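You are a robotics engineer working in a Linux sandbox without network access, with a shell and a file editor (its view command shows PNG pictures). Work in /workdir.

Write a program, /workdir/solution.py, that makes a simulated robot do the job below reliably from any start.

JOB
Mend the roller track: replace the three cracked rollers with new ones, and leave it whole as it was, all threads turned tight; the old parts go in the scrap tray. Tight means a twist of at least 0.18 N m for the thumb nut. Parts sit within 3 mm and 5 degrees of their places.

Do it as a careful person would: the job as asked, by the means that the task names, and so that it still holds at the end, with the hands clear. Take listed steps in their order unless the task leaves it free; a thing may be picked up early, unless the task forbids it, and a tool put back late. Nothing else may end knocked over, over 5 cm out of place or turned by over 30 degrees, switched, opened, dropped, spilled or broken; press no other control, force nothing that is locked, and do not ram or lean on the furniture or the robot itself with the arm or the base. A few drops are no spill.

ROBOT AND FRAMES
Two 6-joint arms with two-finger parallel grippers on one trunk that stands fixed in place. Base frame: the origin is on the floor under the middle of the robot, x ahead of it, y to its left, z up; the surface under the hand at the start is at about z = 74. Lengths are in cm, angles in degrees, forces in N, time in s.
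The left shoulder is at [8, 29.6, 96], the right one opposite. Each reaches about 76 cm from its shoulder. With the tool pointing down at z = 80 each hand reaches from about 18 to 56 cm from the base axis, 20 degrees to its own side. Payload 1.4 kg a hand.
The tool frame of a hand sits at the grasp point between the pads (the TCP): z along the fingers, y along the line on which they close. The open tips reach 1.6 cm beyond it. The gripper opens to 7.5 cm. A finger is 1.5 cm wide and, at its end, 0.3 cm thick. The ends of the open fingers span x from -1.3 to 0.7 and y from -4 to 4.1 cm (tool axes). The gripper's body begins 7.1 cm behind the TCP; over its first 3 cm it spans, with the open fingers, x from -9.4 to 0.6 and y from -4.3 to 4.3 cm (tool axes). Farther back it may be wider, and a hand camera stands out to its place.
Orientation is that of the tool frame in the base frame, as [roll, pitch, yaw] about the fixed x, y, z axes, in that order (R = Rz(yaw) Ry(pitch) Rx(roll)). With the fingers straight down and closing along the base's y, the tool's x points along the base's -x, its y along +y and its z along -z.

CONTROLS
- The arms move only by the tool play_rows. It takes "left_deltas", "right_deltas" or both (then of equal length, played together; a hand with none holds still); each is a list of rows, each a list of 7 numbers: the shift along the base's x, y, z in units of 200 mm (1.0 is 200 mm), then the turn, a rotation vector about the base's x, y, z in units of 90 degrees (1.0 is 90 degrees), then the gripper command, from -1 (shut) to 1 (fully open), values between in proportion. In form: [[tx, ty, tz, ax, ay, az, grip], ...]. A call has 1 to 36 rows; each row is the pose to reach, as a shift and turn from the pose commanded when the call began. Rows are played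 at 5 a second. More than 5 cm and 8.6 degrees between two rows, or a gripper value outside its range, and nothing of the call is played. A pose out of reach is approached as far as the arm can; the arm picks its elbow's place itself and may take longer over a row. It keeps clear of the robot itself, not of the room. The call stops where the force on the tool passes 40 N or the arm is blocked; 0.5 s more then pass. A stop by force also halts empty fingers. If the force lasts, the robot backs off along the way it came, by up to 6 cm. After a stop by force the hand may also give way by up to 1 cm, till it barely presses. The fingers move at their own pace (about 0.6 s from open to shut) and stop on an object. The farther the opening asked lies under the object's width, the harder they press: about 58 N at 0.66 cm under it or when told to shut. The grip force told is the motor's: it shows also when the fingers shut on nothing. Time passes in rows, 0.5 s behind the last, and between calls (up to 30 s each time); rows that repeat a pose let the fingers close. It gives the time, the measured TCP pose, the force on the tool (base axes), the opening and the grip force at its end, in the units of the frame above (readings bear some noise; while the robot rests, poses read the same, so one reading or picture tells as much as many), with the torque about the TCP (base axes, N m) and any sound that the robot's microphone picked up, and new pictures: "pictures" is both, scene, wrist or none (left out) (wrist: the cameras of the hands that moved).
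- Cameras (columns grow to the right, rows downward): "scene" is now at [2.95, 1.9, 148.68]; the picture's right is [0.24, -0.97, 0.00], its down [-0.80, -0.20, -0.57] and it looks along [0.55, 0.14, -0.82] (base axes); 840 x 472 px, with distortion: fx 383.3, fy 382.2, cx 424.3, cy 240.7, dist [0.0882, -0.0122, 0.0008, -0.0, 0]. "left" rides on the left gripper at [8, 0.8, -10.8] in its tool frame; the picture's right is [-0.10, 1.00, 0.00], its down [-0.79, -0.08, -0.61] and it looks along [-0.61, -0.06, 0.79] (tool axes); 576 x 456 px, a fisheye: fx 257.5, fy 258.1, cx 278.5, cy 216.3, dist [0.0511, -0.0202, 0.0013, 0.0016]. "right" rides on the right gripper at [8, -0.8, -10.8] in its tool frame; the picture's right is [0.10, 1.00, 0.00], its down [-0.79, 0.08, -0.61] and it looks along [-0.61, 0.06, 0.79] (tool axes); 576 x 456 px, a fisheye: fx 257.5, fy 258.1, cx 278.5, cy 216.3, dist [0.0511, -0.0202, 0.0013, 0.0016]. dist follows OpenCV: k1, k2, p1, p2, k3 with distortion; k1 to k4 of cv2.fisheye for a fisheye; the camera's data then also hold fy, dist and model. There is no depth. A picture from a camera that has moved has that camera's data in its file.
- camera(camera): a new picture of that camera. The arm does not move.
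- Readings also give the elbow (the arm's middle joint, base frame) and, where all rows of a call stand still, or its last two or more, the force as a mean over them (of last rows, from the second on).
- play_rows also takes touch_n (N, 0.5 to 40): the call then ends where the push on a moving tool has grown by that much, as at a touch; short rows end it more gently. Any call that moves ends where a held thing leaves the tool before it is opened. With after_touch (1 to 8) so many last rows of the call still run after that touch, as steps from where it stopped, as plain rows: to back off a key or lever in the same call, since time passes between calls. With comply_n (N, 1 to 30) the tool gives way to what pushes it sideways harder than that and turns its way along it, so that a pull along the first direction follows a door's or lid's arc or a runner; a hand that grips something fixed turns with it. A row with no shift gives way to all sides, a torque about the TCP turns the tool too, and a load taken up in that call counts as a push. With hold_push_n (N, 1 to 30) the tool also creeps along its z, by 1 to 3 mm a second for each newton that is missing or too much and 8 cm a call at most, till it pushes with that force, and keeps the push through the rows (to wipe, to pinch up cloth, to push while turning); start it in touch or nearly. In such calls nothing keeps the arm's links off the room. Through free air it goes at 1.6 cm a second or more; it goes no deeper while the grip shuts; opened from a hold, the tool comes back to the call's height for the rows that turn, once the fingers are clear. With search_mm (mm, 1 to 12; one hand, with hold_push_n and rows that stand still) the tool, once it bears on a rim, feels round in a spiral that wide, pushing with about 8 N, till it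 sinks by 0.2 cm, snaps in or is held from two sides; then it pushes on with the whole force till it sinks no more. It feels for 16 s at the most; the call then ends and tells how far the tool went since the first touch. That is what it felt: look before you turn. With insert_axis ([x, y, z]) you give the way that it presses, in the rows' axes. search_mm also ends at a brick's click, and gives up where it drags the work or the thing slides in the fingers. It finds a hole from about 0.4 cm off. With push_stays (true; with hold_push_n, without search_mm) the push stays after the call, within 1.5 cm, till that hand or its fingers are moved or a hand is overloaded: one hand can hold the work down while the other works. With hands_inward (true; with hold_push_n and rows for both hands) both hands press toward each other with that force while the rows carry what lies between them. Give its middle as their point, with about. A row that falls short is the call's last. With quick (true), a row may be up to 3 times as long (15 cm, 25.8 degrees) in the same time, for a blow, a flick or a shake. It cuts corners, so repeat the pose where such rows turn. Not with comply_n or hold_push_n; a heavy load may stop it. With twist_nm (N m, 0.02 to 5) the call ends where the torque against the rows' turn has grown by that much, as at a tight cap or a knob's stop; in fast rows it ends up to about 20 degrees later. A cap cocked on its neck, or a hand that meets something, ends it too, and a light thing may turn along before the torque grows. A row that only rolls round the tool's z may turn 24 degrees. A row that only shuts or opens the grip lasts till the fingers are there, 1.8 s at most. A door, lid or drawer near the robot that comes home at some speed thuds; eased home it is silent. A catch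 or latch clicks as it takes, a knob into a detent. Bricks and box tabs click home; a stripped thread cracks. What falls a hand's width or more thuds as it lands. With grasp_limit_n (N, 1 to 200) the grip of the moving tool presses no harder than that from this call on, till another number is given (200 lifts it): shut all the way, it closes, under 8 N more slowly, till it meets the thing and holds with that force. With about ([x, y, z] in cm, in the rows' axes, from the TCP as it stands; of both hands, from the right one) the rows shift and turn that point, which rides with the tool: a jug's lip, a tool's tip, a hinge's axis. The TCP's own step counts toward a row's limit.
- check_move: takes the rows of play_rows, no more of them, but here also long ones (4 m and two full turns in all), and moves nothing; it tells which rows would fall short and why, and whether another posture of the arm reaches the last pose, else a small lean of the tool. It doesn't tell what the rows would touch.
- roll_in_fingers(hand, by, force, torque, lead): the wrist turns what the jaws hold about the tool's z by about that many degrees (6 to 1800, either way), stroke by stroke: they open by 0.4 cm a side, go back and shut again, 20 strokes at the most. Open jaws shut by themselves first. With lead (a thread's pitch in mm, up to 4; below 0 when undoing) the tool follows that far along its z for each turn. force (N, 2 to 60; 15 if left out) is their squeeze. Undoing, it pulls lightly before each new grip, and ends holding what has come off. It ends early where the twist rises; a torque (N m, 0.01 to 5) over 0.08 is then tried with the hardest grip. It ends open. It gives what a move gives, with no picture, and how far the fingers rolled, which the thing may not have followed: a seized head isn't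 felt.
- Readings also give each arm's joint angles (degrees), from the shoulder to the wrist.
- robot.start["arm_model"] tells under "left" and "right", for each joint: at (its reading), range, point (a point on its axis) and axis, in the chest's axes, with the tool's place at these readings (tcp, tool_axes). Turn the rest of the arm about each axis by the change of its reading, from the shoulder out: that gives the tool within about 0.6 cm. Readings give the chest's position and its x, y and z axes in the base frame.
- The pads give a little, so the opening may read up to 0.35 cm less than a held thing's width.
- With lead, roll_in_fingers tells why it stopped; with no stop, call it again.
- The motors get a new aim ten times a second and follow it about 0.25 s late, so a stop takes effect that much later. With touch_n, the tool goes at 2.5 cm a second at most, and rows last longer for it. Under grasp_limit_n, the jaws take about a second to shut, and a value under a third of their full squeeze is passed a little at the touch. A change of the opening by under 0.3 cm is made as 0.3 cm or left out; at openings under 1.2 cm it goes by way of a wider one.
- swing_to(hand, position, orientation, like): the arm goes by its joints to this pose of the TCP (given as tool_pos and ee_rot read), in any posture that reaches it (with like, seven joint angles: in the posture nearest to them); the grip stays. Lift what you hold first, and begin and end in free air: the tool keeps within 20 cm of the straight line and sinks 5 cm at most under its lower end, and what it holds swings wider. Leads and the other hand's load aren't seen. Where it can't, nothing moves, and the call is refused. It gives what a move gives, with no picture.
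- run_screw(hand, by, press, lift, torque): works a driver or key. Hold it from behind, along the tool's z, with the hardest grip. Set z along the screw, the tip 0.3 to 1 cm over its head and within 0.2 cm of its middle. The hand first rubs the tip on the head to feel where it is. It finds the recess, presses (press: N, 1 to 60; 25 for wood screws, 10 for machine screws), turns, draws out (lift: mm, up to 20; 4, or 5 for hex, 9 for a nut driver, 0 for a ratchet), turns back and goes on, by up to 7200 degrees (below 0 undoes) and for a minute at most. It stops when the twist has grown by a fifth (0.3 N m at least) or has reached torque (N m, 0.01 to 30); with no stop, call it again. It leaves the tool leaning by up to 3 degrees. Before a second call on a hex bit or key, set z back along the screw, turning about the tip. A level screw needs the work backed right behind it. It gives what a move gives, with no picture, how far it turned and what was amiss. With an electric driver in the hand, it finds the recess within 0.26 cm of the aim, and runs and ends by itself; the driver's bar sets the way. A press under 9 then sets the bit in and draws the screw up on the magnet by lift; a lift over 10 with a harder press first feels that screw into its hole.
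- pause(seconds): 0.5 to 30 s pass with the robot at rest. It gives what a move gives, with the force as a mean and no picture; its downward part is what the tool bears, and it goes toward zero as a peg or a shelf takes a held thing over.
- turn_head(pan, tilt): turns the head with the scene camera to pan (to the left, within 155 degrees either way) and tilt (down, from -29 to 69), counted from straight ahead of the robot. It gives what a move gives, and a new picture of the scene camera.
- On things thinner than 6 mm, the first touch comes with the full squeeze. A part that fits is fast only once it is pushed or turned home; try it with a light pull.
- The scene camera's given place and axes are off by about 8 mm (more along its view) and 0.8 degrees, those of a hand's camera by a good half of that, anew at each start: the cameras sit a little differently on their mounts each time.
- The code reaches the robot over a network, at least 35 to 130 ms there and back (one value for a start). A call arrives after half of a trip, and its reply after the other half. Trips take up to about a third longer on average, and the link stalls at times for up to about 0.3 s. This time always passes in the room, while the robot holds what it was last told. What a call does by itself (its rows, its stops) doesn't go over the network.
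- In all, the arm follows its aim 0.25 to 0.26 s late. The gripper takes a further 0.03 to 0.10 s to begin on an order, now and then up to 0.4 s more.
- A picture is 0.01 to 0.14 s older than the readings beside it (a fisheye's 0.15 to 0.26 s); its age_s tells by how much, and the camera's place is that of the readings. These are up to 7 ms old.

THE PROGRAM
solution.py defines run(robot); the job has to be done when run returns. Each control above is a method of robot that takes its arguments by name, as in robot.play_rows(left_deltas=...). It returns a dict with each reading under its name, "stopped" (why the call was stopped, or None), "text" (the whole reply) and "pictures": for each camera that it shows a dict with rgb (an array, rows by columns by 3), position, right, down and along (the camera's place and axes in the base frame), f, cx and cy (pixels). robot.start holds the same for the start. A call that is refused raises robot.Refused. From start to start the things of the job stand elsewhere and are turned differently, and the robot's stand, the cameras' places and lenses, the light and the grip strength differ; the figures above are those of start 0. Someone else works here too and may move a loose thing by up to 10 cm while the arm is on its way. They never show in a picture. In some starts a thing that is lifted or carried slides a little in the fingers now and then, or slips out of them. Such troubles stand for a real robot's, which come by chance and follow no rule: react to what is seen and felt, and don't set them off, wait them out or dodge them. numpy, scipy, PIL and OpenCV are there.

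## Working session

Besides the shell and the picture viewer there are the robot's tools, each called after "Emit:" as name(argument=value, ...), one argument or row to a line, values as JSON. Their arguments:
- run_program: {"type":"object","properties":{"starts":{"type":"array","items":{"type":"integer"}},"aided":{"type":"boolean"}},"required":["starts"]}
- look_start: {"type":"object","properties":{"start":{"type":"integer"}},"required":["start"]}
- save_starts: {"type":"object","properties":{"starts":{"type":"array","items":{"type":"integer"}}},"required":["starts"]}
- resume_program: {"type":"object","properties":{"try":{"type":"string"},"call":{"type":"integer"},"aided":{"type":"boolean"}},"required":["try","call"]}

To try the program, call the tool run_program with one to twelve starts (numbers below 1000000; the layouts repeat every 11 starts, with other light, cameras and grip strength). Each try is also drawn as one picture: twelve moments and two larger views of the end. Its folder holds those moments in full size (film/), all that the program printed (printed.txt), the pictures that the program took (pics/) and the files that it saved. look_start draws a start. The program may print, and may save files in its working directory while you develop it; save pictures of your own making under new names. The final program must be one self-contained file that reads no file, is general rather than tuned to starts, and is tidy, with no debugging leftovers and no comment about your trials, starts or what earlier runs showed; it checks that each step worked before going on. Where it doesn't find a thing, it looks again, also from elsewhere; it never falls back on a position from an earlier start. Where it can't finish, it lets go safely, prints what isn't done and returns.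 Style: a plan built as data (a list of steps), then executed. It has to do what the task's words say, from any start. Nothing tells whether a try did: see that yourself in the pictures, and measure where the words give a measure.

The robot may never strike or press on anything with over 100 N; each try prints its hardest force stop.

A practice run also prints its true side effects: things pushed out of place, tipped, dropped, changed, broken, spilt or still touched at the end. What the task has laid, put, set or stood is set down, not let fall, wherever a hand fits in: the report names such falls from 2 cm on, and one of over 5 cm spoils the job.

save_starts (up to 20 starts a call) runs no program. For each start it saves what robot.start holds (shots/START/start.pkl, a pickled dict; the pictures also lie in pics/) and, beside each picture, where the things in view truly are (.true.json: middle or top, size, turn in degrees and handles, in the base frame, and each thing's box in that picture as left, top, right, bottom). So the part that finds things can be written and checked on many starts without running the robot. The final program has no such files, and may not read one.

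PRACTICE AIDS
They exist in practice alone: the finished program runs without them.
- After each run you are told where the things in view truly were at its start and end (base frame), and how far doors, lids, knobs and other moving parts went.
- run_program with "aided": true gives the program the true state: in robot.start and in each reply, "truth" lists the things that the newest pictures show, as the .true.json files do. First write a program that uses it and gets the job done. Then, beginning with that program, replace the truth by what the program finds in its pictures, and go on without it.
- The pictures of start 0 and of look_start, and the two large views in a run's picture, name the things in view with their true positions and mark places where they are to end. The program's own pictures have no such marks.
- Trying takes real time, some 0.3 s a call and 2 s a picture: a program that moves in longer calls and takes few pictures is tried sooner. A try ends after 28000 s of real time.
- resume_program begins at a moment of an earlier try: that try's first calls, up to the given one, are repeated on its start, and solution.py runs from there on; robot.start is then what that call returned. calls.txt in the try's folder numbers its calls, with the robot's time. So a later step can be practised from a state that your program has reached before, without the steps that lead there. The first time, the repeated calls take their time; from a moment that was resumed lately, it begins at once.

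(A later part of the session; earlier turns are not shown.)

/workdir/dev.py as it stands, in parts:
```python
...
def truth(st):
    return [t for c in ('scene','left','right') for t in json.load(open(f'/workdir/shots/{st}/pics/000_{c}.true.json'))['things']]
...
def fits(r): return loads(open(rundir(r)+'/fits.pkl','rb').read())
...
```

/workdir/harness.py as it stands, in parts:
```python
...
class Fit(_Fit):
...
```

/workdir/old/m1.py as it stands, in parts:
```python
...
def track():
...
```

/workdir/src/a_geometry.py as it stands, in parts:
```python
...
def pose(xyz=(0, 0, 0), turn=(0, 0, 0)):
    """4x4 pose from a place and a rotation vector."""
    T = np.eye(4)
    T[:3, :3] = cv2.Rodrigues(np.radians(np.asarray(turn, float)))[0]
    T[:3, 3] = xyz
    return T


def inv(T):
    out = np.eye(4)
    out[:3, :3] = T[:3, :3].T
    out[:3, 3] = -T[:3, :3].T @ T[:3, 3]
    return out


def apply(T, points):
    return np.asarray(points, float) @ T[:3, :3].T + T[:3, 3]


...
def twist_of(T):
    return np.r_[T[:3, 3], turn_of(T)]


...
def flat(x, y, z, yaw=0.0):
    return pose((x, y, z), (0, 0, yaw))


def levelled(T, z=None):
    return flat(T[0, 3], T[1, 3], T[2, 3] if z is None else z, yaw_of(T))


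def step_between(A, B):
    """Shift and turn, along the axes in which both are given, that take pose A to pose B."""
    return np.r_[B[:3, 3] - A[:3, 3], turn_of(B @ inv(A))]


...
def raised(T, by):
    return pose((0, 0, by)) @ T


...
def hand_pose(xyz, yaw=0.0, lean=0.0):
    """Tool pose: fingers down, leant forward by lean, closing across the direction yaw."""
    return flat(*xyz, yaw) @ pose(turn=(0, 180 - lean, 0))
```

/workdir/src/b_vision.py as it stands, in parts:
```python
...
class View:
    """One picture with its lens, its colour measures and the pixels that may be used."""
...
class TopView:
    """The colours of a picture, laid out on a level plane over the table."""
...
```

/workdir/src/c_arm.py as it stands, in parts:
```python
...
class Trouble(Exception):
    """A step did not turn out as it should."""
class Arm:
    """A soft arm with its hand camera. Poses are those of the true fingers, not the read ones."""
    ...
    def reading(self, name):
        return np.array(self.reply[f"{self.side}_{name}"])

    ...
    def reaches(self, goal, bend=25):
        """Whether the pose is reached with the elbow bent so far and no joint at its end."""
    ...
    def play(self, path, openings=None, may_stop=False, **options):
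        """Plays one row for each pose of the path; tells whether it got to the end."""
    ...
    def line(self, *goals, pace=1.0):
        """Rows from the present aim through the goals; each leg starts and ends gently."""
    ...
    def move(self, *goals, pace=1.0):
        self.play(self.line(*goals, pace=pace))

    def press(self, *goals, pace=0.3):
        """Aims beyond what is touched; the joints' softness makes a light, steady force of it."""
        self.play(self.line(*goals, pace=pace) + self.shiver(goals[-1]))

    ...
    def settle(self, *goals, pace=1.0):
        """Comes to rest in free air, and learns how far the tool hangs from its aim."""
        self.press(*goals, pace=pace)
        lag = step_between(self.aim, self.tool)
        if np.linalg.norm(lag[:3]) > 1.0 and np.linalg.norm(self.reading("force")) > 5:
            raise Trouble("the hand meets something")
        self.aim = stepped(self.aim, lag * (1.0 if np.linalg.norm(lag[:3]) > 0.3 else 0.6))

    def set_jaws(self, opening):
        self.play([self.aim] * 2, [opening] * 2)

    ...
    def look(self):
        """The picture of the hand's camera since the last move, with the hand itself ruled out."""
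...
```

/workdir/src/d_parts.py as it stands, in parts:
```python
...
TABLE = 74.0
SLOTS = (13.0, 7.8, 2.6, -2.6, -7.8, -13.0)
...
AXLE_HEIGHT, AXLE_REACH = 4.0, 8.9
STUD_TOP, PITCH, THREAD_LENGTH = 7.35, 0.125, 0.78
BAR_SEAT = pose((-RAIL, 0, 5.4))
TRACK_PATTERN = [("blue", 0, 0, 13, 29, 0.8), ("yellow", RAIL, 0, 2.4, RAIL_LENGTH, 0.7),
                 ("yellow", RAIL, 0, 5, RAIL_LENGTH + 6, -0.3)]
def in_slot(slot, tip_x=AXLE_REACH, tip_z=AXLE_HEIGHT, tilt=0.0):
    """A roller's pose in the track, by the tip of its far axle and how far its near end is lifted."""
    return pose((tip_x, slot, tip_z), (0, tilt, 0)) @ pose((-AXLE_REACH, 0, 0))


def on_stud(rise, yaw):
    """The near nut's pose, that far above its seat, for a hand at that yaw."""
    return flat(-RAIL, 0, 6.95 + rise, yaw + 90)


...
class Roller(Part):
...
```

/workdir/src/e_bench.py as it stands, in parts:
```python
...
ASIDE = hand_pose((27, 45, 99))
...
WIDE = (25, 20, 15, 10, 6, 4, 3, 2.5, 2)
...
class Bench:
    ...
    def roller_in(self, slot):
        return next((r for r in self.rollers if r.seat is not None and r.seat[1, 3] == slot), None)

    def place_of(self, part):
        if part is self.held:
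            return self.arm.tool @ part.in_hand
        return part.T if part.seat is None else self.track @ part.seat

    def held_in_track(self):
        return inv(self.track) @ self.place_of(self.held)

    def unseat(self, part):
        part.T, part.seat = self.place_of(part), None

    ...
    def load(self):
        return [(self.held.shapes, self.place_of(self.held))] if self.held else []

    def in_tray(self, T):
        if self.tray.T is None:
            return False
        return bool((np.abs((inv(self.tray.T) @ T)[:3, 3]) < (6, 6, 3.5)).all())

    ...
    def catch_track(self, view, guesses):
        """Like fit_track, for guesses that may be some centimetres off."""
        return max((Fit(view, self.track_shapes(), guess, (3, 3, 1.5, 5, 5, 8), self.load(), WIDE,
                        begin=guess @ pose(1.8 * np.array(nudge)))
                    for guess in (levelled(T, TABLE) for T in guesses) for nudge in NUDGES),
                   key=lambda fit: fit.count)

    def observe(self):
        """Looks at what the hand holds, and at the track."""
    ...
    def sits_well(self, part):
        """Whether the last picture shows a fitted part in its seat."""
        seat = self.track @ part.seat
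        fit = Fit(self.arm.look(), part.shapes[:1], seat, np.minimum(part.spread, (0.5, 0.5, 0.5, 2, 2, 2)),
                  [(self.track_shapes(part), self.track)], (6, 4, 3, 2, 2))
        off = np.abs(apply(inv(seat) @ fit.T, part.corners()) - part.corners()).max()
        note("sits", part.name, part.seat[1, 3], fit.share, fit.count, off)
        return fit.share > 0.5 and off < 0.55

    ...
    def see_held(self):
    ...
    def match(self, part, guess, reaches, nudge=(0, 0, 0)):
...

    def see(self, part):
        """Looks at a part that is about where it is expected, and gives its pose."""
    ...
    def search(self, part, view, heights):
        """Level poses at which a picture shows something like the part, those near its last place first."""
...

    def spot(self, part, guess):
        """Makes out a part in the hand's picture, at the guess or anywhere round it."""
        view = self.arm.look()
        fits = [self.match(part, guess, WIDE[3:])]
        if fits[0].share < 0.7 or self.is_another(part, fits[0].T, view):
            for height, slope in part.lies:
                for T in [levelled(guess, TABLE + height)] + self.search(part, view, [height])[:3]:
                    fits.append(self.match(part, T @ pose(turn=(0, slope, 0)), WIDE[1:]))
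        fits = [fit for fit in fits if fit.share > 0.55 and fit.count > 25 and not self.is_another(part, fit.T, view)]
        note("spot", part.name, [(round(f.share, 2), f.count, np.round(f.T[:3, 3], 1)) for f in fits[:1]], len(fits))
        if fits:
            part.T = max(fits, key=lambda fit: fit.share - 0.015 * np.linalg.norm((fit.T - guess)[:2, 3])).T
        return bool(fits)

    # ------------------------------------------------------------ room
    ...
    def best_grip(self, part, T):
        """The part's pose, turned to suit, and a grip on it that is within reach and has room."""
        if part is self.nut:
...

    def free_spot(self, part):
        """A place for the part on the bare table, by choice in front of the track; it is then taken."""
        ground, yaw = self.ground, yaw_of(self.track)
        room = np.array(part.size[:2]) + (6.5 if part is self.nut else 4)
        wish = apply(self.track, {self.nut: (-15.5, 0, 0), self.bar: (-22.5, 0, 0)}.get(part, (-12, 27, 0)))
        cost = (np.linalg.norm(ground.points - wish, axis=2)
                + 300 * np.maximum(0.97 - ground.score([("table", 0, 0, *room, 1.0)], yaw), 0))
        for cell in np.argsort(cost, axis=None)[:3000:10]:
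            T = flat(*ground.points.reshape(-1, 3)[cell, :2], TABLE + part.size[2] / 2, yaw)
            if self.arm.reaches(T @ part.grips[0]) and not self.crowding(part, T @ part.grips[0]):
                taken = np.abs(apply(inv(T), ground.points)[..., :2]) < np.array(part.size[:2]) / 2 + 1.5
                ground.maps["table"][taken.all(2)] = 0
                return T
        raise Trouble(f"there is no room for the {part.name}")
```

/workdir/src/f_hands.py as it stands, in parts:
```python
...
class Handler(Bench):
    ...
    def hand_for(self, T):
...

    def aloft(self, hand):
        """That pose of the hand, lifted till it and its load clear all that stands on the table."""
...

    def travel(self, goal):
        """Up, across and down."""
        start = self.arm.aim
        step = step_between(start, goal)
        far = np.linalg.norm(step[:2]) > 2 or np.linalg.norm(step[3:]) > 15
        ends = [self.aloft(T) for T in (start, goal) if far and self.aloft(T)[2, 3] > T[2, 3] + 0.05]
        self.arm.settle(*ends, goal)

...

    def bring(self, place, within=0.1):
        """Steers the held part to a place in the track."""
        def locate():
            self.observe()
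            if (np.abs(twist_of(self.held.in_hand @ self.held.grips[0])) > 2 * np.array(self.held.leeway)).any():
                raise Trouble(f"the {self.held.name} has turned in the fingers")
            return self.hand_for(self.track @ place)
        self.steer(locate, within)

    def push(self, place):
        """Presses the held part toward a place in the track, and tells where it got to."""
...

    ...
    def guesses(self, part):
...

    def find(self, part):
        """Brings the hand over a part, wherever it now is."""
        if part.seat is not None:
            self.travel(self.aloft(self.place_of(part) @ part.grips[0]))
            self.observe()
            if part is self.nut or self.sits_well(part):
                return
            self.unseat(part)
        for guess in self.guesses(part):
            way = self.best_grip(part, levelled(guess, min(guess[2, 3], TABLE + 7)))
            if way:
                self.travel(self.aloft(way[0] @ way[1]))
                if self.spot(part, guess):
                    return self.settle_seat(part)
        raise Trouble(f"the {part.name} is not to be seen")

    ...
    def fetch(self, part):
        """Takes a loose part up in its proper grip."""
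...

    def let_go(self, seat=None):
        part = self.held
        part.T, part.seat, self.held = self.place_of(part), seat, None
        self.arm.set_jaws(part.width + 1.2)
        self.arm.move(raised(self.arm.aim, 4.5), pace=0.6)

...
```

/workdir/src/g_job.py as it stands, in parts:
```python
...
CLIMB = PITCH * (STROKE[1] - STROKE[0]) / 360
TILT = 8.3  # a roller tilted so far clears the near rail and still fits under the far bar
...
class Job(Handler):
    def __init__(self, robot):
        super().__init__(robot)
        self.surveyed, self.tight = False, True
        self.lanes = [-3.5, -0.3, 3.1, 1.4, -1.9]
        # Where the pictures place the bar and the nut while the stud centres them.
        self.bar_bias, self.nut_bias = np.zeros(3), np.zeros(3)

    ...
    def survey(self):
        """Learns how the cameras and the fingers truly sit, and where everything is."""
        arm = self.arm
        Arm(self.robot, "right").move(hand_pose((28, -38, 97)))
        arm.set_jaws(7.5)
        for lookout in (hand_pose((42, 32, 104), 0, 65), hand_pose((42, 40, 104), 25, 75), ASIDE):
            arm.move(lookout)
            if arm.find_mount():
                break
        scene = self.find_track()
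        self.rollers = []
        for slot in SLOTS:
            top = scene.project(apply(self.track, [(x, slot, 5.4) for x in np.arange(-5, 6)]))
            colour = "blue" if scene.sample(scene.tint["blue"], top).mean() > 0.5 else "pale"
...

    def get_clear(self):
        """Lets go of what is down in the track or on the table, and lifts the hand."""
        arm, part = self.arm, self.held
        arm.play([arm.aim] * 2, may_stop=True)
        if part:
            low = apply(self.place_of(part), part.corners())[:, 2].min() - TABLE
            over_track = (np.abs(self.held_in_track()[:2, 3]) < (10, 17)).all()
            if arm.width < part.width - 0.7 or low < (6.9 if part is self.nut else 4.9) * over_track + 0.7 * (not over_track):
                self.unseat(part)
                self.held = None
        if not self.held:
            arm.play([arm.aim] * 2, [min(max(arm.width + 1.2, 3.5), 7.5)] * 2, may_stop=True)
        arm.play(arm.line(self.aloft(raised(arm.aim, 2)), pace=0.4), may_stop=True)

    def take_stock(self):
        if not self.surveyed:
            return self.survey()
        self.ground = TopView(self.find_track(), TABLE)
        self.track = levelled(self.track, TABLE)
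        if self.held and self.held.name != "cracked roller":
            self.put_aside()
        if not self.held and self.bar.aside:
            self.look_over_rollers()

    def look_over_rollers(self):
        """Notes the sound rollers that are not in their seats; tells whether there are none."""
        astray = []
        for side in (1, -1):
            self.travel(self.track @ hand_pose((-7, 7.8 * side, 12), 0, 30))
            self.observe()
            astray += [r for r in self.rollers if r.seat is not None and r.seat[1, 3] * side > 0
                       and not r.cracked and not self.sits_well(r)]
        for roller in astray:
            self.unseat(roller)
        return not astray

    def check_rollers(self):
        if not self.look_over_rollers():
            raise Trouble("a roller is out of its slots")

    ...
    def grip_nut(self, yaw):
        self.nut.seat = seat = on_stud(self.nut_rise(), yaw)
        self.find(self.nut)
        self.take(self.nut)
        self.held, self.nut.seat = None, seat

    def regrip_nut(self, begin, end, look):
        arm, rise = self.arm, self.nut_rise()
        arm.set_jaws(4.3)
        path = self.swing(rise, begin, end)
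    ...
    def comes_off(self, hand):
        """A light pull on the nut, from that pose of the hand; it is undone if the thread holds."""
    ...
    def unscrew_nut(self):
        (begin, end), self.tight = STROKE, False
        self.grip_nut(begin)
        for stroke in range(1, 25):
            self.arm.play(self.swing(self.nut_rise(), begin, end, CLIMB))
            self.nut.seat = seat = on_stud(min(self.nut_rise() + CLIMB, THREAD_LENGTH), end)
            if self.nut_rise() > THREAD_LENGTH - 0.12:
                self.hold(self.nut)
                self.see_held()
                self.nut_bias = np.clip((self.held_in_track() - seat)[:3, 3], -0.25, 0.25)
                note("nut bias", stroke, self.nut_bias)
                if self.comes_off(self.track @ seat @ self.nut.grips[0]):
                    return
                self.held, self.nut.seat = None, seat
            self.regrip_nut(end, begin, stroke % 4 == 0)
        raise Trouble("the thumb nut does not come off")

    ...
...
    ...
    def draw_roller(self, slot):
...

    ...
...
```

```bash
            hands = [self.hand_for(self.track @ on_stud(THREAD_LENGTH, yaw)) for yaw in np.linspace(begin, end, 21)]
            arm.play(arm.line(arm.bearing_down(hands[0], 2.5))
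                     + [stepped(T, step_between(hands[0], arm.bearing_down(hands[0], 2.5))) for T in hands[1:]])
            note("nut turned", (self.held_in_track() - on_stud(0, 0))[:3, 3], arm.reading("force"))
            if not self.comes_off(hands[-1]):
                self.held, self.nut.seat = None, on_stud(THREAD_LENGTH - CLIMB, end)
                return
            arm.settle(raised(hands[-1], 1.6), raised(hands[0], 1.6))
        raise Trouble("the thumb nut does not take the thread")

    def tighten_nut(self):
        arm, (end, begin) = self.arm, STROKE
        if arm.opening > 0:
            self.grip_nut(begin)
        else:
            self.regrip_nut(end, begin, True)
        for stroke in range(1, 25):
            rise = self.nut_rise()
            path = self.swing(rise - 0.1, begin, end, -CLIMB, 8 if rise > 0.15 else 4.2)
            free = arm.play(path, may_stop=True, twist_nm=0.25)
            yaw = end if free else yaw_of(inv(self.track) @ arm.tool @ inv(self.nut.grips[0])) - 90
            self.nut.seat = on_stud(max(rise - CLIMB * (begin - yaw) / (begin - end), 0), yaw)
            self.regrip_nut(yaw, begin, stroke % 4 == 0 or not free)
            if not free and self.twist_home():
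                break
        else:
            raise Trouble("the thumb nut does not get tight")
        rise = self.nut_rise()
        note("tight after", stroke, rise)
        arm.set_jaws(4.3)
        arm.move(raised(arm.aim, 5), pace=0.6)
        if rise > 0.3:
            self.cocked = True
            raise Trouble("the thumb nut binds before it is down")
        self.nut.seat, self.tight = on_stud(0, 0), True

    def twist_home(self):
        """Turns the nut on by small steps while reading the twist; tells whether it is tight."""
        twists = []
        for yaw in STROKE[1] - np.arange(3, 46, 3):
            self.arm.play([self.nut_hand(self.nut_rise(), yaw)] * 3)
            twists.append(self.arm.reading("moment")[2])
            if np.mean(twists[-2:]) > TIGHT:
                break
        note("twists", np.array(twists))
        if np.mean(sorted(twists)[-2:]) > 0.8 * TIGHT:
            return True
        self.regrip_nut(yaw, STROKE[1], True)
        return False

    # ------------------------------------------------------------ the bar

    def remove_bar(self):
        self.find(self.bar)
        seated = self.bar.seat is not None
        self.take(self.bar)
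        if seated:
            self.see_held()
            height = (self.held_in_track() - BAR_SEAT)[2, 3]
            self.push(raised(BAR_SEAT, 1.1))
            guided = self.push(raised(BAR_SEAT, 2.1)) - BAR_SEAT
            self.bar_bias = np.clip((*guided[:2, 3], height), -0.25, 0.25)
            note("bar bias", self.bar_bias, guided[2, 3])
            if guided[2, 3] < 1.2:
                self.push(BAR_SEAT)
                raise Trouble("the guide bar does not come up")
        self.lift()
        self.put_aside()

    def seat_bar(self):
        arm, seat, rests = self.arm, pose(self.bar_bias) @ BAR_SEAT, STUD_TOP - RAIL_TOP
        self.find(self.bar)
        if self.bar.seat is not None:
            return
        self.fetch(self.bar)
        self.travel(self.hand_for(self.track @ raised(seat, rests + 1.3)))
        for dx, dy in OFFSETS:
            place = pose((0.2 * dx, 0.2 * dy, rests)) @ seat
            self.bring(raised(place, 0.45))
            arm.rub(self.hand_for(self.track @ place))
            note("bar rubbed", (self.held_in_track() - seat)[:3, 3], arm.reading("force"))
            arm.press(arm.bearing_down(self.hand_for(self.track @ place), 3.5))
            self.observe()
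            note("bar pressed", twist_of(inv(seat) @ self.held_in_track()), arm.reading("force"))
            if (self.held_in_track() - place)[2, 3] < -0.35:
                break
            arm.settle(self.hand_for(self.track @ raised(place, 0.8)), pace=0.4)
        else:
            raise Trouble("the guide bar does not find the stud")
        for yaw in (0, 0.8, -0.8, 1.5, -1.5):
            if self.push(raised(seat, 0.7) @ pose(turn=(0, 0, yaw)))[2, 3] < seat[2, 3] + 1.15:
                break
            self.push(raised(seat, 1.9) @ pose(turn=(0, 0, yaw)))
        got = inv(seat) @ self.push(raised(seat, -0.6))
        note("bar down", yaw, twist_of(got), arm.reading("force"))
        if got[2, 3] > 0.35:
            arm.move(self.hand_for(self.track @ raised(seat, rests + 1.3)), pace=0.3)
            raise Trouble("the guide bar does not go down")
        self.let_go(BAR_SEAT)
        self.observe()
        if not self.sits_well(self.bar):
            self.unseat(self.bar)
            raise Trouble("the guide bar is not in its seat")

    # ------------------------------------------------------------ the rollers

    def draw_roller(self, slot):
        """Lifts the near end out of its slot and draws the far axle from under the bar."""
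        for place in ((8.85, 4.03, 4), (8.8, 4.05, TILT), (8.0, 4.15, TILT), (6.7, 4.3, TILT)):
            tip = apply(self.push(in_slot(slot, *place)), (AXLE_REACH, 0, 0))
            note("draw", tip, self.arm.reading("force"))
        if tip[0] > 7.4:
            raise Trouble("the roller does not come out")

    def scrap_roller(self, roller):
        if self.held is not roller:
            self.find(roller)
            seat = roller.seat
            self.take(roller)
            if seat is not None:
                self.draw_roller(seat[1, 3])
            self.lift()
        self.find(self.tray)
        self.tray.T = (self.best_grip(self.tray, self.tray.T) or [self.tray.T])[0]
        for lane in self.lanes:
            places = [self.tray.T @ pose((-0.5, lane, 0), (roll, 0, 0)) for roll in (-12, -20, -30)]
            places = [T for T in places if self.arm.reaches(self.hand_for(T))]
            note("lane", lane, len(places), twist_of(self.tray.T))
            if places and self.lower(places[0]):
                break
            self.arm.move(self.aloft(self.arm.aim))
        else:
            raise Trouble("there is no room in the scrap tray")
        self.let_go()
        self.lanes.append(self.lanes.pop(self.lanes.index(lane)))
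        self.rollers.remove(roller)

    def fit_roller(self, slot):
        """Takes a sound roller, one that lies on the track before any other, and seats it."""
        arm = self.arm
        roller = min((r for r in self.rollers if r.seat is None and not r.cracked),
                     key=lambda r: np.inf if r.T is None else np.linalg.norm((r.T - self.track)[:2, 3]))
        self.find(roller)
        if roller.seat is not None:
            raise Trouble("the roller is in a seat already")
        self.fetch(roller)
        self.travel(self.hand_for(self.track @ in_slot(slot, 6.6, 7.5, TILT)))
        for side, lift in OFFSETS:
            y, z = slot + 0.17 * side, 4.55 + 0.2 * lift
            self.bring(in_slot(y, 7.2, z, TILT))
            note("before", apply(self.held_in_track(), (AXLE_REACH, 0, 0)), turn_of(self.held_in_track()))
            sweep = [in_slot(y + 0.3 * np.sin(k * np.pi / 3), min(7.3 + 0.3 * k, 8.5), z - 0.03 * k, TILT)
                     for k in range(1, 13)]
            arm.play([self.hand_for(self.track @ place) for place in sweep])
            tip = apply(self.push(in_slot(y, 8.7, z - 0.3, TILT)), (AXLE_REACH, 0, 0))
            note("pushed", tip, arm.reading("force"))
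            if tip[0] > 8.15 and abs(tip[2] - 4.05) < 0.3:
                break
            arm.settle(self.hand_for(self.track @ in_slot(slot, 7.0, 4.6, TILT)), pace=0.3)
        else:
            self.lift()
            raise Trouble("the axle does not find its slot")
        for place in ((9.3, 4.0, 8), (9.2, 4.0, 4), (8.75, 3.75, -0.3)):
            got = self.push(in_slot(slot, *place))
            note("down", apply(got, (AXLE_REACH, 0, 0)), turn_of(got), arm.reading("force"))
        self.let_go(in_slot(slot))
        self.observe()
        if not self.sits_well(roller):
            self.unseat(roller)
            raise Trouble("the roller is not in its slots")

    # ------------------------------------------------------------ the end

    def inspect(self):
        self.check_rollers()
        self.travel(ASIDE)


# ---------------------------------------------------------------- the plan

def make_plan(job):
    """The steps that are left, as (what, method, arguments)."""
    cracked = [roller for roller in job.rollers if roller.cracked]
    gaps = [slot for slot in SLOTS if job.roller_in(slot) in [None] + cracked]
    plan = [("scrap the loose cracked roller", "scrap_roller", (r,)) for r in cracked if r.seat is None]
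    if gaps and not job.nut.aside:
        plan += [("take off the near thumb nut", "remove_nut", ())]
    if gaps and not job.bar.aside:
        plan += [("take off the near guide bar", "remove_bar", ())]
    for slot in sorted(gaps, key=lambda slot: job.roller_in(slot) is not None):
        number = SLOTS.index(slot) + 1
        if job.roller_in(slot):
            plan += [(f"scrap cracked roller {number}", "scrap_roller", (job.roller_in(slot),))]
        plan += [(f"fit a sound roller as number {number}", "fit_roller", (slot,))]
    if gaps or job.bar.aside:
        plan += [("check the rollers", "check_rollers", ())]
    if gaps or job.bar.seat is None:
        plan += [("put the guide bar back", "seat_bar", ())]
    if gaps or job.nut.seat is None:
        plan += [("start the thumb nut", "start_nut", ())]
    if gaps or not job.tight:
        plan += [("tighten the thumb nut", "tighten_nut", ())]
    return plan + [("look the track over and clear the hand", "inspect", ())]
E
cat > harness.py <<'E'

# ---- development harness
import pickle,io,base64,zlib,traceback,time as _time
np.set_printoptions(precision=2,suppress=True,linewidth=200)
class Proxy:
    def __init__(s,r,n=0): s._r=r; s.n=n; s.start=r.start; s.Refused=r.Refused; s.t=r.start.get('time',0); s.truth=r.start.get('truth'); s.pics=0
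    def __getattr__(s,k):
        f=getattr(s._r,k)
        def g(**kw):
            r=f(**kw); s.n+=1; s.t=r.get('time',s.t)
            if r.get('truth'): s.truth=r['truth']
            for c,p in r['pictures'].items(): p['call']=s.n; p['cam']=c; s.pics+=1
            ex=[l for l in r['text'].split('\n') if l and not l.startswith(('time','left_','right_','chest','head','left joints','right joints','stops so far'))]
            if k=='play_rows' and (r['stopped'] or ex): note('  !!',ex)
            CALLS.append((s.n,k,{a:b for a,b in r.items() if a.startswith('left_') or a=='time'}))
            return r
        return g
FITS=[];CALLS=[];P=None;LOG=[]
def note(*a):
    LOG.append(' '.join([f'[{P.n} {P.t:.0f}s]']+[str(np.round(x,2) if isinstance(x,(float,np.ndarray,np.floating)) else x) for x in a])); open('log.txt','a').write(LOG[-1]+'\n')
def _dumps(o):
    class K(pickle.Pickler):
        def persistent_id(s,x):
            if isinstance(x,Proxy): return 'ROBOT'
            if isinstance(x,type) and globals().get(x.__name__) is x and x.__name__ in ('Job','Arm','Box','Cylinder','Line','Roller','Bar','Nut','Tray','TopView','View'): return x.__name__
    b=io.BytesIO(); K(b,2).dump(o); return b.getvalue()
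def _loads(b):
    class U(pickle.Unpickler):
        def persistent_load(s,x): return P if x=='ROBOT' else globals()[x]
    return U(io.BytesIO(b)).load()
_Fit=Fit
class Fit(_Fit):
    def __init__(s,view,shapes,*a,**kw):
        _Fit.__init__(s,view,shapes,*a,**kw)
        if not hasattr(view,'zfree'): view.zfree=zlib.compress(view.free.tobytes(),1)
        FITS.append(dict(call=view.lens.get('call'),cam=view.lens.get('cam'),place=view.place.copy(),free=view.zfree,shapes=shapes,a=a,kw=kw,T=s.T,share=s.share,count=s.count))
def snapshot(job,name):
    import copy
    j=copy.copy(job); j.arm=copy.copy(job.arm); j.arm.view=None
    j.arm.reply={a:b for a,b in job.arm.reply.items() if a not in('pictures','truth')}
    if j.ground: j.ground=copy.copy(j.ground); j.ground.maps={'table':np.round(j.ground.maps['table'],1)}; j.ground.points=j.ground.seen=None
    open(f'state_{P.n}_{name}.pkl','wb').write(zlib.compress(_dumps((j,P.n))))
def restore(b):
    job,n=_loads(zlib.decompress(b))
    g=job.ground
    if g: g.points=np.dstack([np.moveaxis(np.indices(g.SIZE),0,-1)*g.CELL+g.CORNER,np.full(g.SIZE,g.height)])
    for r in job.rollers:
        q=Roller(r.colour); q.seat,q.T,q.in_hand,q.aside=r.seat,r.T,r.in_hand,r.aside; r.__dict__.update(q.__dict__)
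    for k,v in Job(P).__dict__.items(): job.__dict__.setdefault(k,v)
    return job,n
def run(robot):
    global P
    P=Proxy(robot); t0=_time.time(); troubles=[]
    try:
        job=Job(P); fresh=True
        if STATE: job,P.n=restore(base64.b64decode(STATE)); fresh=RECOVER
        for attempt in range(TROUBLES+1):
            try:
                what='stock'
                if fresh:
                    if attempt or STATE: snapshot(job,'trouble'); job.get_clear()
                    job.take_stock()
                fresh=True
                plan=[(p[0],p[0],p[1:]) for p in PLAN] if PLAN else make_plan(job)
                for what,name,args in plan:
                    snapshot(job,name); note('STEP',what)
                    f=getattr(job,name,None)
                    f(*args) if f else globals()[name](job,*args)
                snapshot(job,'end'); note('DONE'); print('DONE'); break
            except (Trouble,robot.Refused) as e:
                note('TROUBLE',what,e,[(f.name,f.lineno) for f in traceback.extract_tb(e.__traceback__)[1:]]); print(f'[{P.n}] {what}: {str(e)[:90]}')
                troubles.append(what)
                if troubles[-3:]==[what]*3 or attempt==TROUBLES: snapshot(job,'trouble'); break
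    except Exception: note(traceback.format_exc()); print(traceback.format_exc()[-600:])
    finally:
        open('fits.pkl','wb').write(_dumps((FITS,CALLS))); print(f'pics {P.pics} real {_time.time()-t0:.0f}s')
E
cat > build.py <<'E'
"""build.py [state=glob] [plan=list] [extra=file] [troubles=n] [recover=1]"""
import sys,glob,base64
a=dict(x.split('=',1) for x in sys.argv[1:])
s=''.join(open(f).read() for f in sorted(glob.glob('src/[a-z]_*.py')))
st=None
if 'state' in a:
    f,=glob.glob(a['state']); print(f); st=base64.b64encode(open(f,'rb').read()).decode()
s+=open('harness.py').read()+f'\nSTATE={st!r}\nPLAN={a.get("plan")}\nTROUBLES={a.get("troubles",8)}\nRECOVER={a.get("recover",0)}\n'+(open(a['extra']).read() if 'extra' in a else '')
compile(s,'solution.py','exec'); open('solution.py','w').write(s)
E
python build.py; python -m pyflakes solution.py 2>/dev/null | head; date
```

```text
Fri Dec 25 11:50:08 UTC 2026
```

```bash
cd /workdir && python - <<'E'
def sub(f,*pairs):
    s=open(f).read()
    for a,b in zip(pairs[::2],pairs[1::2]):
        assert s.count(a)==1,(f,a,s.count(a))
        s=s.replace(a,b)
    open(f,'w').write(s)
open('ed.py','w').write('''def sub(f,*pairs):
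    s=open(f).read()
    for a,b in zip(pairs[::2],pairs[1::2]):
        assert s.count(a)==1,(f,a,s.count(a))
        s=s.replace(a,b)
    open(f,'w').write(s)
def between(f,a,b,new):
    s=open(f).read(); assert s.count(a)==1,(a,s.count(a)); i=s.index(a); j=s.index(b,i+len(a)) if b else len(s)
    open(f,'w').write(s[:i]+new+s[j:])
''')
from ed import *
sub('src/e_bench.py','Fit(self.arm.look(), part.shapes[:1], seat,','Fit(self.arm.look(), part.shapes, seat,',
'''    def spot(self, part, guess):''','''    def open_seats(self, part):
        return {self.nut: [on_stud(THREAD_LENGTH, 0)], self.bar: [BAR_SEAT], self.tray: []}.get(
            part, [in_slot(slot) for slot in SLOTS if not self.roller_in(slot)])

    def note_seat(self, part):
        """Notes it if a part that was thought to be loose is in a seat of the track."""
        there = inv(self.track) @ part.T
        for seat in self.open_seats(part):
            square = part is self.nut or abs(there[0, 0]) > np.cos(np.radians(2.5))
            if square and (np.abs((there - seat)[:3, 3]) < (0.6, 0.6, 1.2 if part is self.nut else 0.4)).all():
                part.seat = seat

    def spot(self, part, guess):''',
'''            for height, slope in part.lies:
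                for T in [levelled(guess, TABLE + height)] + self.search(part, view, [height])[:3]:
                    fits.append(self.match(part, T @ pose(turn=(0, slope, 0)), WIDE[1:]))
''','''            for height, slope in part.lies:
                places = [guess] + [self.track @ seat for seat in self.open_seats(part)]
                for T in [levelled(T, TABLE + height) for T in places] + self.search(part, view, [height])[:3]:
                    fits.append(self.match(part, T @ pose(turn=(0, slope, 0)), WIDE[1:]))
''',
'''- guess)[:2, 3])).T
''','''- guess)[:2, 3])).T
            self.note_seat(part)
''',
'(6.5 if part is self.nut else 4)','(6.5 if part is self.nut else 3)','(-22.5, 0, 0)','(-21.5, 0, 0)')
between('src/f_hands.py','    def travel(self, goal):','    def bring(','''    def travel(self, goal, pace=1.0):
        """Goes straight to a near goal; to a far one up, across and down."""
        start = self.arm.aim
        step = step_between(start, goal)
        far = np.linalg.norm(step[:2]) > 2 or np.linalg.norm(step[3:]) > 15
        ends = [self.aloft(T) for T in (start, goal) if far and self.aloft(T)[2, 3] > T[2, 3] + 0.05]
        self.arm.settle(*ends, goal, pace=pace)

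    def steer(self, locate, within, looks=3):
        """Looks and corrects until the tool is at the pose that locate gives."""
        for _ in range(looks):
            goal = locate()
            miss = step_between(self.arm.tool, goal)
            if np.linalg.norm(miss[:3]) < within and np.linalg.norm(miss[3:]) < 6 * within:
                break
            self.travel(goal, 0.6)

''')
between('src/f_hands.py','    def find(self, part):','    def let_go(','''    def look_for(self, part):
        """Brings the hand over a part, wherever it now is; tells whether it was found."""
        if part.seat is not None:
            self.travel(self.aloft(self.place_of(part) @ part.grips[0]))
            self.observe()
            if part is self.nut or self.sits_well(part):
                return True
            self.unseat(part)
        for guess in self.guesses(part):
            way = self.best_grip(part, levelled(guess, min(guess[2, 3], TABLE + 7)))
            if way:
                self.travel(self.aloft(way[0] @ way[1]))
                if self.spot(part, guess):
                    return True
        return False

    def find(self, part):
        if not self.look_for(part):
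            raise Trouble(f"the {part.name} is not to be seen")

    def take(self, part):
        """Grips a part that has been found."""
        arm, grip = self.arm, part.grips[0]
        if part.seat is None:
            way = self.best_grip(part, part.T)
            if way is None:
                raise Trouble(f"the {part.name} is out of reach")
            part.T, grip = way
        arm.set_jaws(part.width + 1.5)
        self.steer(lambda: raised(self.see(part) @ grip, 3), 0.4)
        self.steer(lambda: self.see(part) @ grip, 0.13, 4)
        note("take", part.name, step_between(arm.tool, self.place_of(part) @ grip))
        arm.set_jaws(0)
        if abs(arm.width - part.width + 0.1) > 0.35:
            raise Trouble(f"the {part.name} is not between the fingers")
        self.hold(part)

    def hold(self, part):
        part.T = self.see(part)
        part.in_hand = inv(self.arm.tool) @ part.T
        self.held, part.seat, part.aside = part, None, False

    def held_well(self, slack=1.0):
        slid = twist_of(self.held.in_hand @ self.held.grips[0])
        return bool((np.abs(slid) < slack * np.array(self.held.leeway)).all())

    def lift(self):
        self.arm.move(raised(self.arm.aim, 2.5), pace=0.4)
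        self.see_held()

    def lift_to_fit(self):
        """Lifts the part just taken; if that shifts it in the fingers, it goes back for a new grip."""
        hand, proper = self.arm.aim, self.held_well()
        self.lift()
        name = self.held.name
        note("slid", name, twist_of(self.held.in_hand @ self.held.grips[0]))
        if not self.held_well():
            if proper:
                self.arm.press(hand)
                self.see_held()
                self.let_go()
            raise Trouble(f"the {name} has to be gripped anew")

''')
sub('src/f_hands.py','''            if (np.abs(twist_of(self.held.in_hand @ self.held.grips[0])) > 2 * np.array(self.held.leeway)).any():
                raise Trouble(f"the {self.held.name} has turned in the fingers")''','''            if not self.held_well(1.2):
                raise Trouble(f"the {self.held.name} has shifted in the fingers")''')
f='src/g_job.py'
sub(f,'''        self.surveyed, self.tight = False, True
''','''        self.idle_arm = Arm(robot, "right")
        self.surveyed, self.threaded, self.tight = False, True, True
''','Arm(self.robot, "right").move(','self.idle_arm.move(','''        arm.set_jaws(7.5)
        for lookout''','''        for lookout''')
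between(f,'    def get_clear(self):','    def take_stock(','''    def far_tip(self):
        """Where the held roller's far axle is in the track."""
        return apply(self.held_in_track(), (AXLE_REACH, 0, 0))

    def is_hooked(self):
        """Whether the hand holds a roller whose far axle is under the far bar."""
        return isinstance(self.held, Roller) and bool((np.abs(self.far_tip() - (8.7, 0, 4.1)) < (1.1, 15, 0.6)).all())

    def get_clear(self):
        """Lifts the hand out of the work; it keeps hold of a part that is free to come along."""
        arm, part = self.arm, self.held
        arm.play([arm.aim] * 2, may_stop=True)
        if part and (arm.width < part.width - 0.7 or self.is_hooked()):
            self.unseat(part)
            self.held = None
        if not self.held:
            arm.play([arm.aim] * 2, [np.clip(arm.width + 1.2, 3.5, 7.5)] * 2, may_stop=True)
        arm.play(arm.line(self.aloft(raised(arm.aim, 2)), pace=0.4), may_stop=True)

''')
between(f,'    def look_over_rollers(self):','    def check_rollers(','''    def look_over_rollers(self):
        """Finds the sound rollers that have left their seats; tells whether there are none."""
        doubtful = []
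        for side in (1, -1):
            self.travel(self.track @ hand_pose((-7, 7.8 * side, 12), 0, 30))
            self.observe()
            doubtful += [r for r in self.rollers if r.seat is not None and r.seat[1, 3] * side > 0
                         and not r.cracked and not self.sits_well(r)]
        for roller in doubtful:
            self.look_for(roller)
        return all(roller.seat is not None for roller in doubtful)

''')
sub(f,'''                if self.comes_off(self.track @ seat @ self.nut.grips[0]):
                    return
''','''                if self.comes_off(self.track @ seat @ self.nut.grips[0]):
                    self.threaded = False
                    return
''',
'''        self.find(self.nut)
        self.nut.seat = None
        self.fetch(self.nut)
''','''        self.find(self.nut)
        if self.nut.seat is None:
            self.take(self.nut)
            self.lift_to_fit()
        else:
            self.unscrew_nut()
''',
'''                self.held, self.nut.seat = None, on_stud(THREAD_LENGTH - CLIMB, end)
''','''                self.held, self.nut.seat, self.threaded = None, on_stud(THREAD_LENGTH - CLIMB, end), True
''',
'''            if not free and self.twist_home():''','''            if (not free or rise == 0) and self.twist_home():''',
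'''        if rise > 0.3:
            self.cocked = True
''','''        if rise > 0.3:
            self.unscrew_nut()
''',
'''        self.fetch(self.bar)
''','''        self.take(self.bar)
        self.lift_to_fit()
''',
'''        self.observe()
        if not self.sits_well(self.bar):
            self.unseat(self.bar)
''','''        self.find(self.bar)
        if self.bar.seat is None:
''',
'''        self.observe()
        if not self.sits_well(roller):
            self.unseat(roller)
''','''        self.find(roller)
        if roller.seat is None:
''',
'''        self.fetch(roller)
''','''        self.take(roller)
        self.work_free()
        self.lift_to_fit()
''',
'''    def inspect(self):
        self.check_rollers()
        self.travel(ASIDE)
''','''    def inspect(self):
        self.travel(self.track @ hand_pose((-9, 0, 14), 0, 20))
        self.observe()
        if not self.sits_well(self.bar):
            print("The guide bar is screwed down, but the last picture leaves a doubt about its seat.")
        self.travel(ASIDE)
''',
'if gaps or job.nut.seat is None:','if gaps or job.nut.seat is None or not job.threaded:',
'''            tip = apply(self.push(in_slot(y, 8.7, z - 0.3, TILT)), (AXLE_REACH, 0, 0))
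''','''            self.push(in_slot(y, 8.7, z - 0.3, TILT))
            tip = self.far_tip()
''')
between(f,'    def draw_roller(self, slot):','        self.find(self.tray)','''    def work_free(self):
        """Tilts a roller that is held in the track and draws its far axle from under the bar."""
        tip = self.far_tip()
        if self.is_hooked():
            slot = min(SLOTS, key=lambda slot: abs(slot - tip[1]))
            for place in ((8.85, 4.03, 4), (8.8, 4.05, TILT), (8.0, 4.15, TILT), (6.7, 4.3, TILT)):
                self.push(in_slot(slot, *place))
                note("draw", self.far_tip(), self.arm.reading("force"))
            if self.is_hooked():
                raise Trouble("the roller does not come out")
        elif (np.abs(tip - (7.5, 0, 2)) < (1, 16, 2)).all():
            self.arm.press(self.track @ pose((-0.8, 0, 0.4)) @ inv(self.track) @ self.arm.aim)

    def scrap_roller(self, roller):
        if self.held is not roller:
            fell_in = roller.seat is None and self.in_tray(levelled(roller.T, TABLE + 2))
            if not self.look_for(roller):
                if fell_in:
                    return self.rollers.remove(roller)
                raise Trouble("the cracked roller is not to be seen")
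            self.take(roller)
            self.work_free()
            self.lift()
''')
sub('harness.py',"j.arm.view=None\n","j.arm.view=None; j.idle_arm=copy.copy(job.idle_arm); j.idle_arm.reply={a:b for a,b in job.idle_arm.reply.items() if a not in('pictures','truth')}\n")
E
cat > t2.py <<'E'
from dev import *
import time
def note(*a): print('  ',*a)
for st in range(0,11):
    start=pickle.load(open(f'shots/{st}/start.pkl','rb'))
    class R: pass
    R.start=start
    j=Job(R); v=View(start['pictures']['scene']); t0=time.time()
    gs=TopView(v,TABLE+6).search(TRACK_PATTERN,np.arange(-45,46,3),0.3,2)
    fit=j.catch_track(v,gs); tr=truth(st)
    g=lambda n:[t for t in tr if t['name']==n]
    tt=g('track frame')[0]; k='middle' if 'middle' in tt else 'centre'
    j.track=flat(*tt[k][:2],TABLE,tt.get('yaw',tt.get('turn'))+90)
    v.place=j.track@inv(fit.T)@v.place
    j.ground=TopView(v,TABLE)
    t=g('scrap tray')[0]; j.tray.T=flat(*t[k],t.get('yaw',t.get('turn'))+90)
    r=Roller('pale'); r.in_hand=inv(r.grips[0]); j.held=r
    lanes=[[int(j.arm.reaches(j.hand_for(j.tray.T@pose((-0.5,l,0),(roll,0,0))))) for roll in (-12,-20,-30)] for l in (-3.5,-0.3,3.1)]
    way=j.best_grip(j.tray,j.tray.T); hov=j.arm.reaches(j.aloft(way[0]@way[1])) if way else None
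    j.held=None
    a=j.free_spot(j.nut); j.nut.seat=None; j.nut.T=a; b=j.free_spot(j.bar); c=j.free_spot(r)
    print(st,len(gs),round(fit.share,2),'nut',(inv(j.track)@a)[:2,3],'bar',(inv(j.track)@b)[:2,3],'roller',(inv(j.track)@c)[:2,3],'tray',j.tray.T[:2,3],lanes,hov,round(time.time()-t0,1))
print([j.arm.reaches(hand_pose((x, y, TABLE + 20), 0, 25)) for x, y in ((42, 12), (42, 38), (40, -8), (50, 25), (34, 25))],[j.arm.reaches(T) for T in (hand_pose((42, 32, 104), 0, 65), hand_pose((42, 40, 104), 25, 75), ASIDE)])
E
python t2.py
```

```text
Traceback (most recent call last):
  File "/workdir/t2.py", line 16, in <module>
    t=g('scrap tray')[0]; j.tray.T=flat(*t[k],t.get('yaw',t.get('turn'))+90)
      ~~~~~~~~~~~~~~~^^^
IndexError: list index out of range
```

```bash
cd /workdir; ls; wc -l src/*.py harness.py build.py dev.py t2.py; cat t2.py
```

```text
base.py
build.py
dev.py
ed.py
harness.py
kin.py
mont.py
old
pics
runs
shots
solution.py
src
start0
t1.py
t2.py
tmp
x1.py
x2.py
x3.py
xlib.py
   70 src/a_geometry.py
  302 src/b_vision.py
  181 src/c_arm.py
  134 src/d_parts.py
  201 src/e_bench.py
  151 src/f_hands.py
  420 src/g_job.py
   76 harness.py
    9 build.py
   48 dev.py
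   23 t2.py
 1615 total
from dev import *
import time
def note(*a): print('  ',*a)
for st in range(0,11):
    start=pickle.load(open(f'shots/{st}/start.pkl','rb'))
    class R: pass
    R.start=start
    j=Job(R); v=View(start['pictures']['scene']); t0=time.time()
    gs=TopView(v,TABLE+6).search(TRACK_PATTERN,np.arange(-45,46,3),0.3,2)
    fit=j.catch_track(v,gs); tr=truth(st)
    g=lambda n:[t for t in tr if t['name']==n]
    tt=g('track frame')[0]; k='middle' if 'middle' in tt else 'centre'
    j.track=flat(*tt[k][:2],TABLE,tt.get('yaw',tt.get('turn'))+90)
    v.place=j.track@inv(fit.T)@v.place
    j.ground=TopView(v,TABLE)
    t=g('scrap tray')[0]; j.tray.T=flat(*t[k],t.get('yaw',t.get('turn'))+90)
    r=Roller('pale'); r.in_hand=inv(r.grips[0]); j.held=r
    lanes=[[int(j.arm.reaches(j.hand_for(j.tray.T@pose((-0.5,l,0),(roll,0,0))))) for roll in (-12,-20,-30)] for l in (-3.5,-0.3,3.1)]
    way=j.best_grip(j.tray,j.tray.T); hov=j.arm.reaches(j.aloft(way[0]@way[1])) if way else None
    j.held=None
    a=j.free_spot(j.nut); j.nut.seat=None; j.nut.T=a; b=j.free_spot(j.bar); c=j.free_spot(r)
    print(st,len(gs),round(fit.share,2),'nut',(inv(j.track)@a)[:2,3],'bar',(inv(j.track)@b)[:2,3],'roller',(inv(j.track)@c)[:2,3],'tray',j.tray.T[:2,3],lanes,hov,round(time.time()-t0,1))
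print([j.arm.reaches(hand_pose((x, y, TABLE + 20), 0, 25)) for x, y in ((42, 12), (42, 38), (40, -8), (50, 25), (34, 25))],[j.arm.reaches(T) for T in (hand_pose((42, 32, 104), 0, 65), hand_pose((42, 40, 104), 25, 75), ASIDE)])
```

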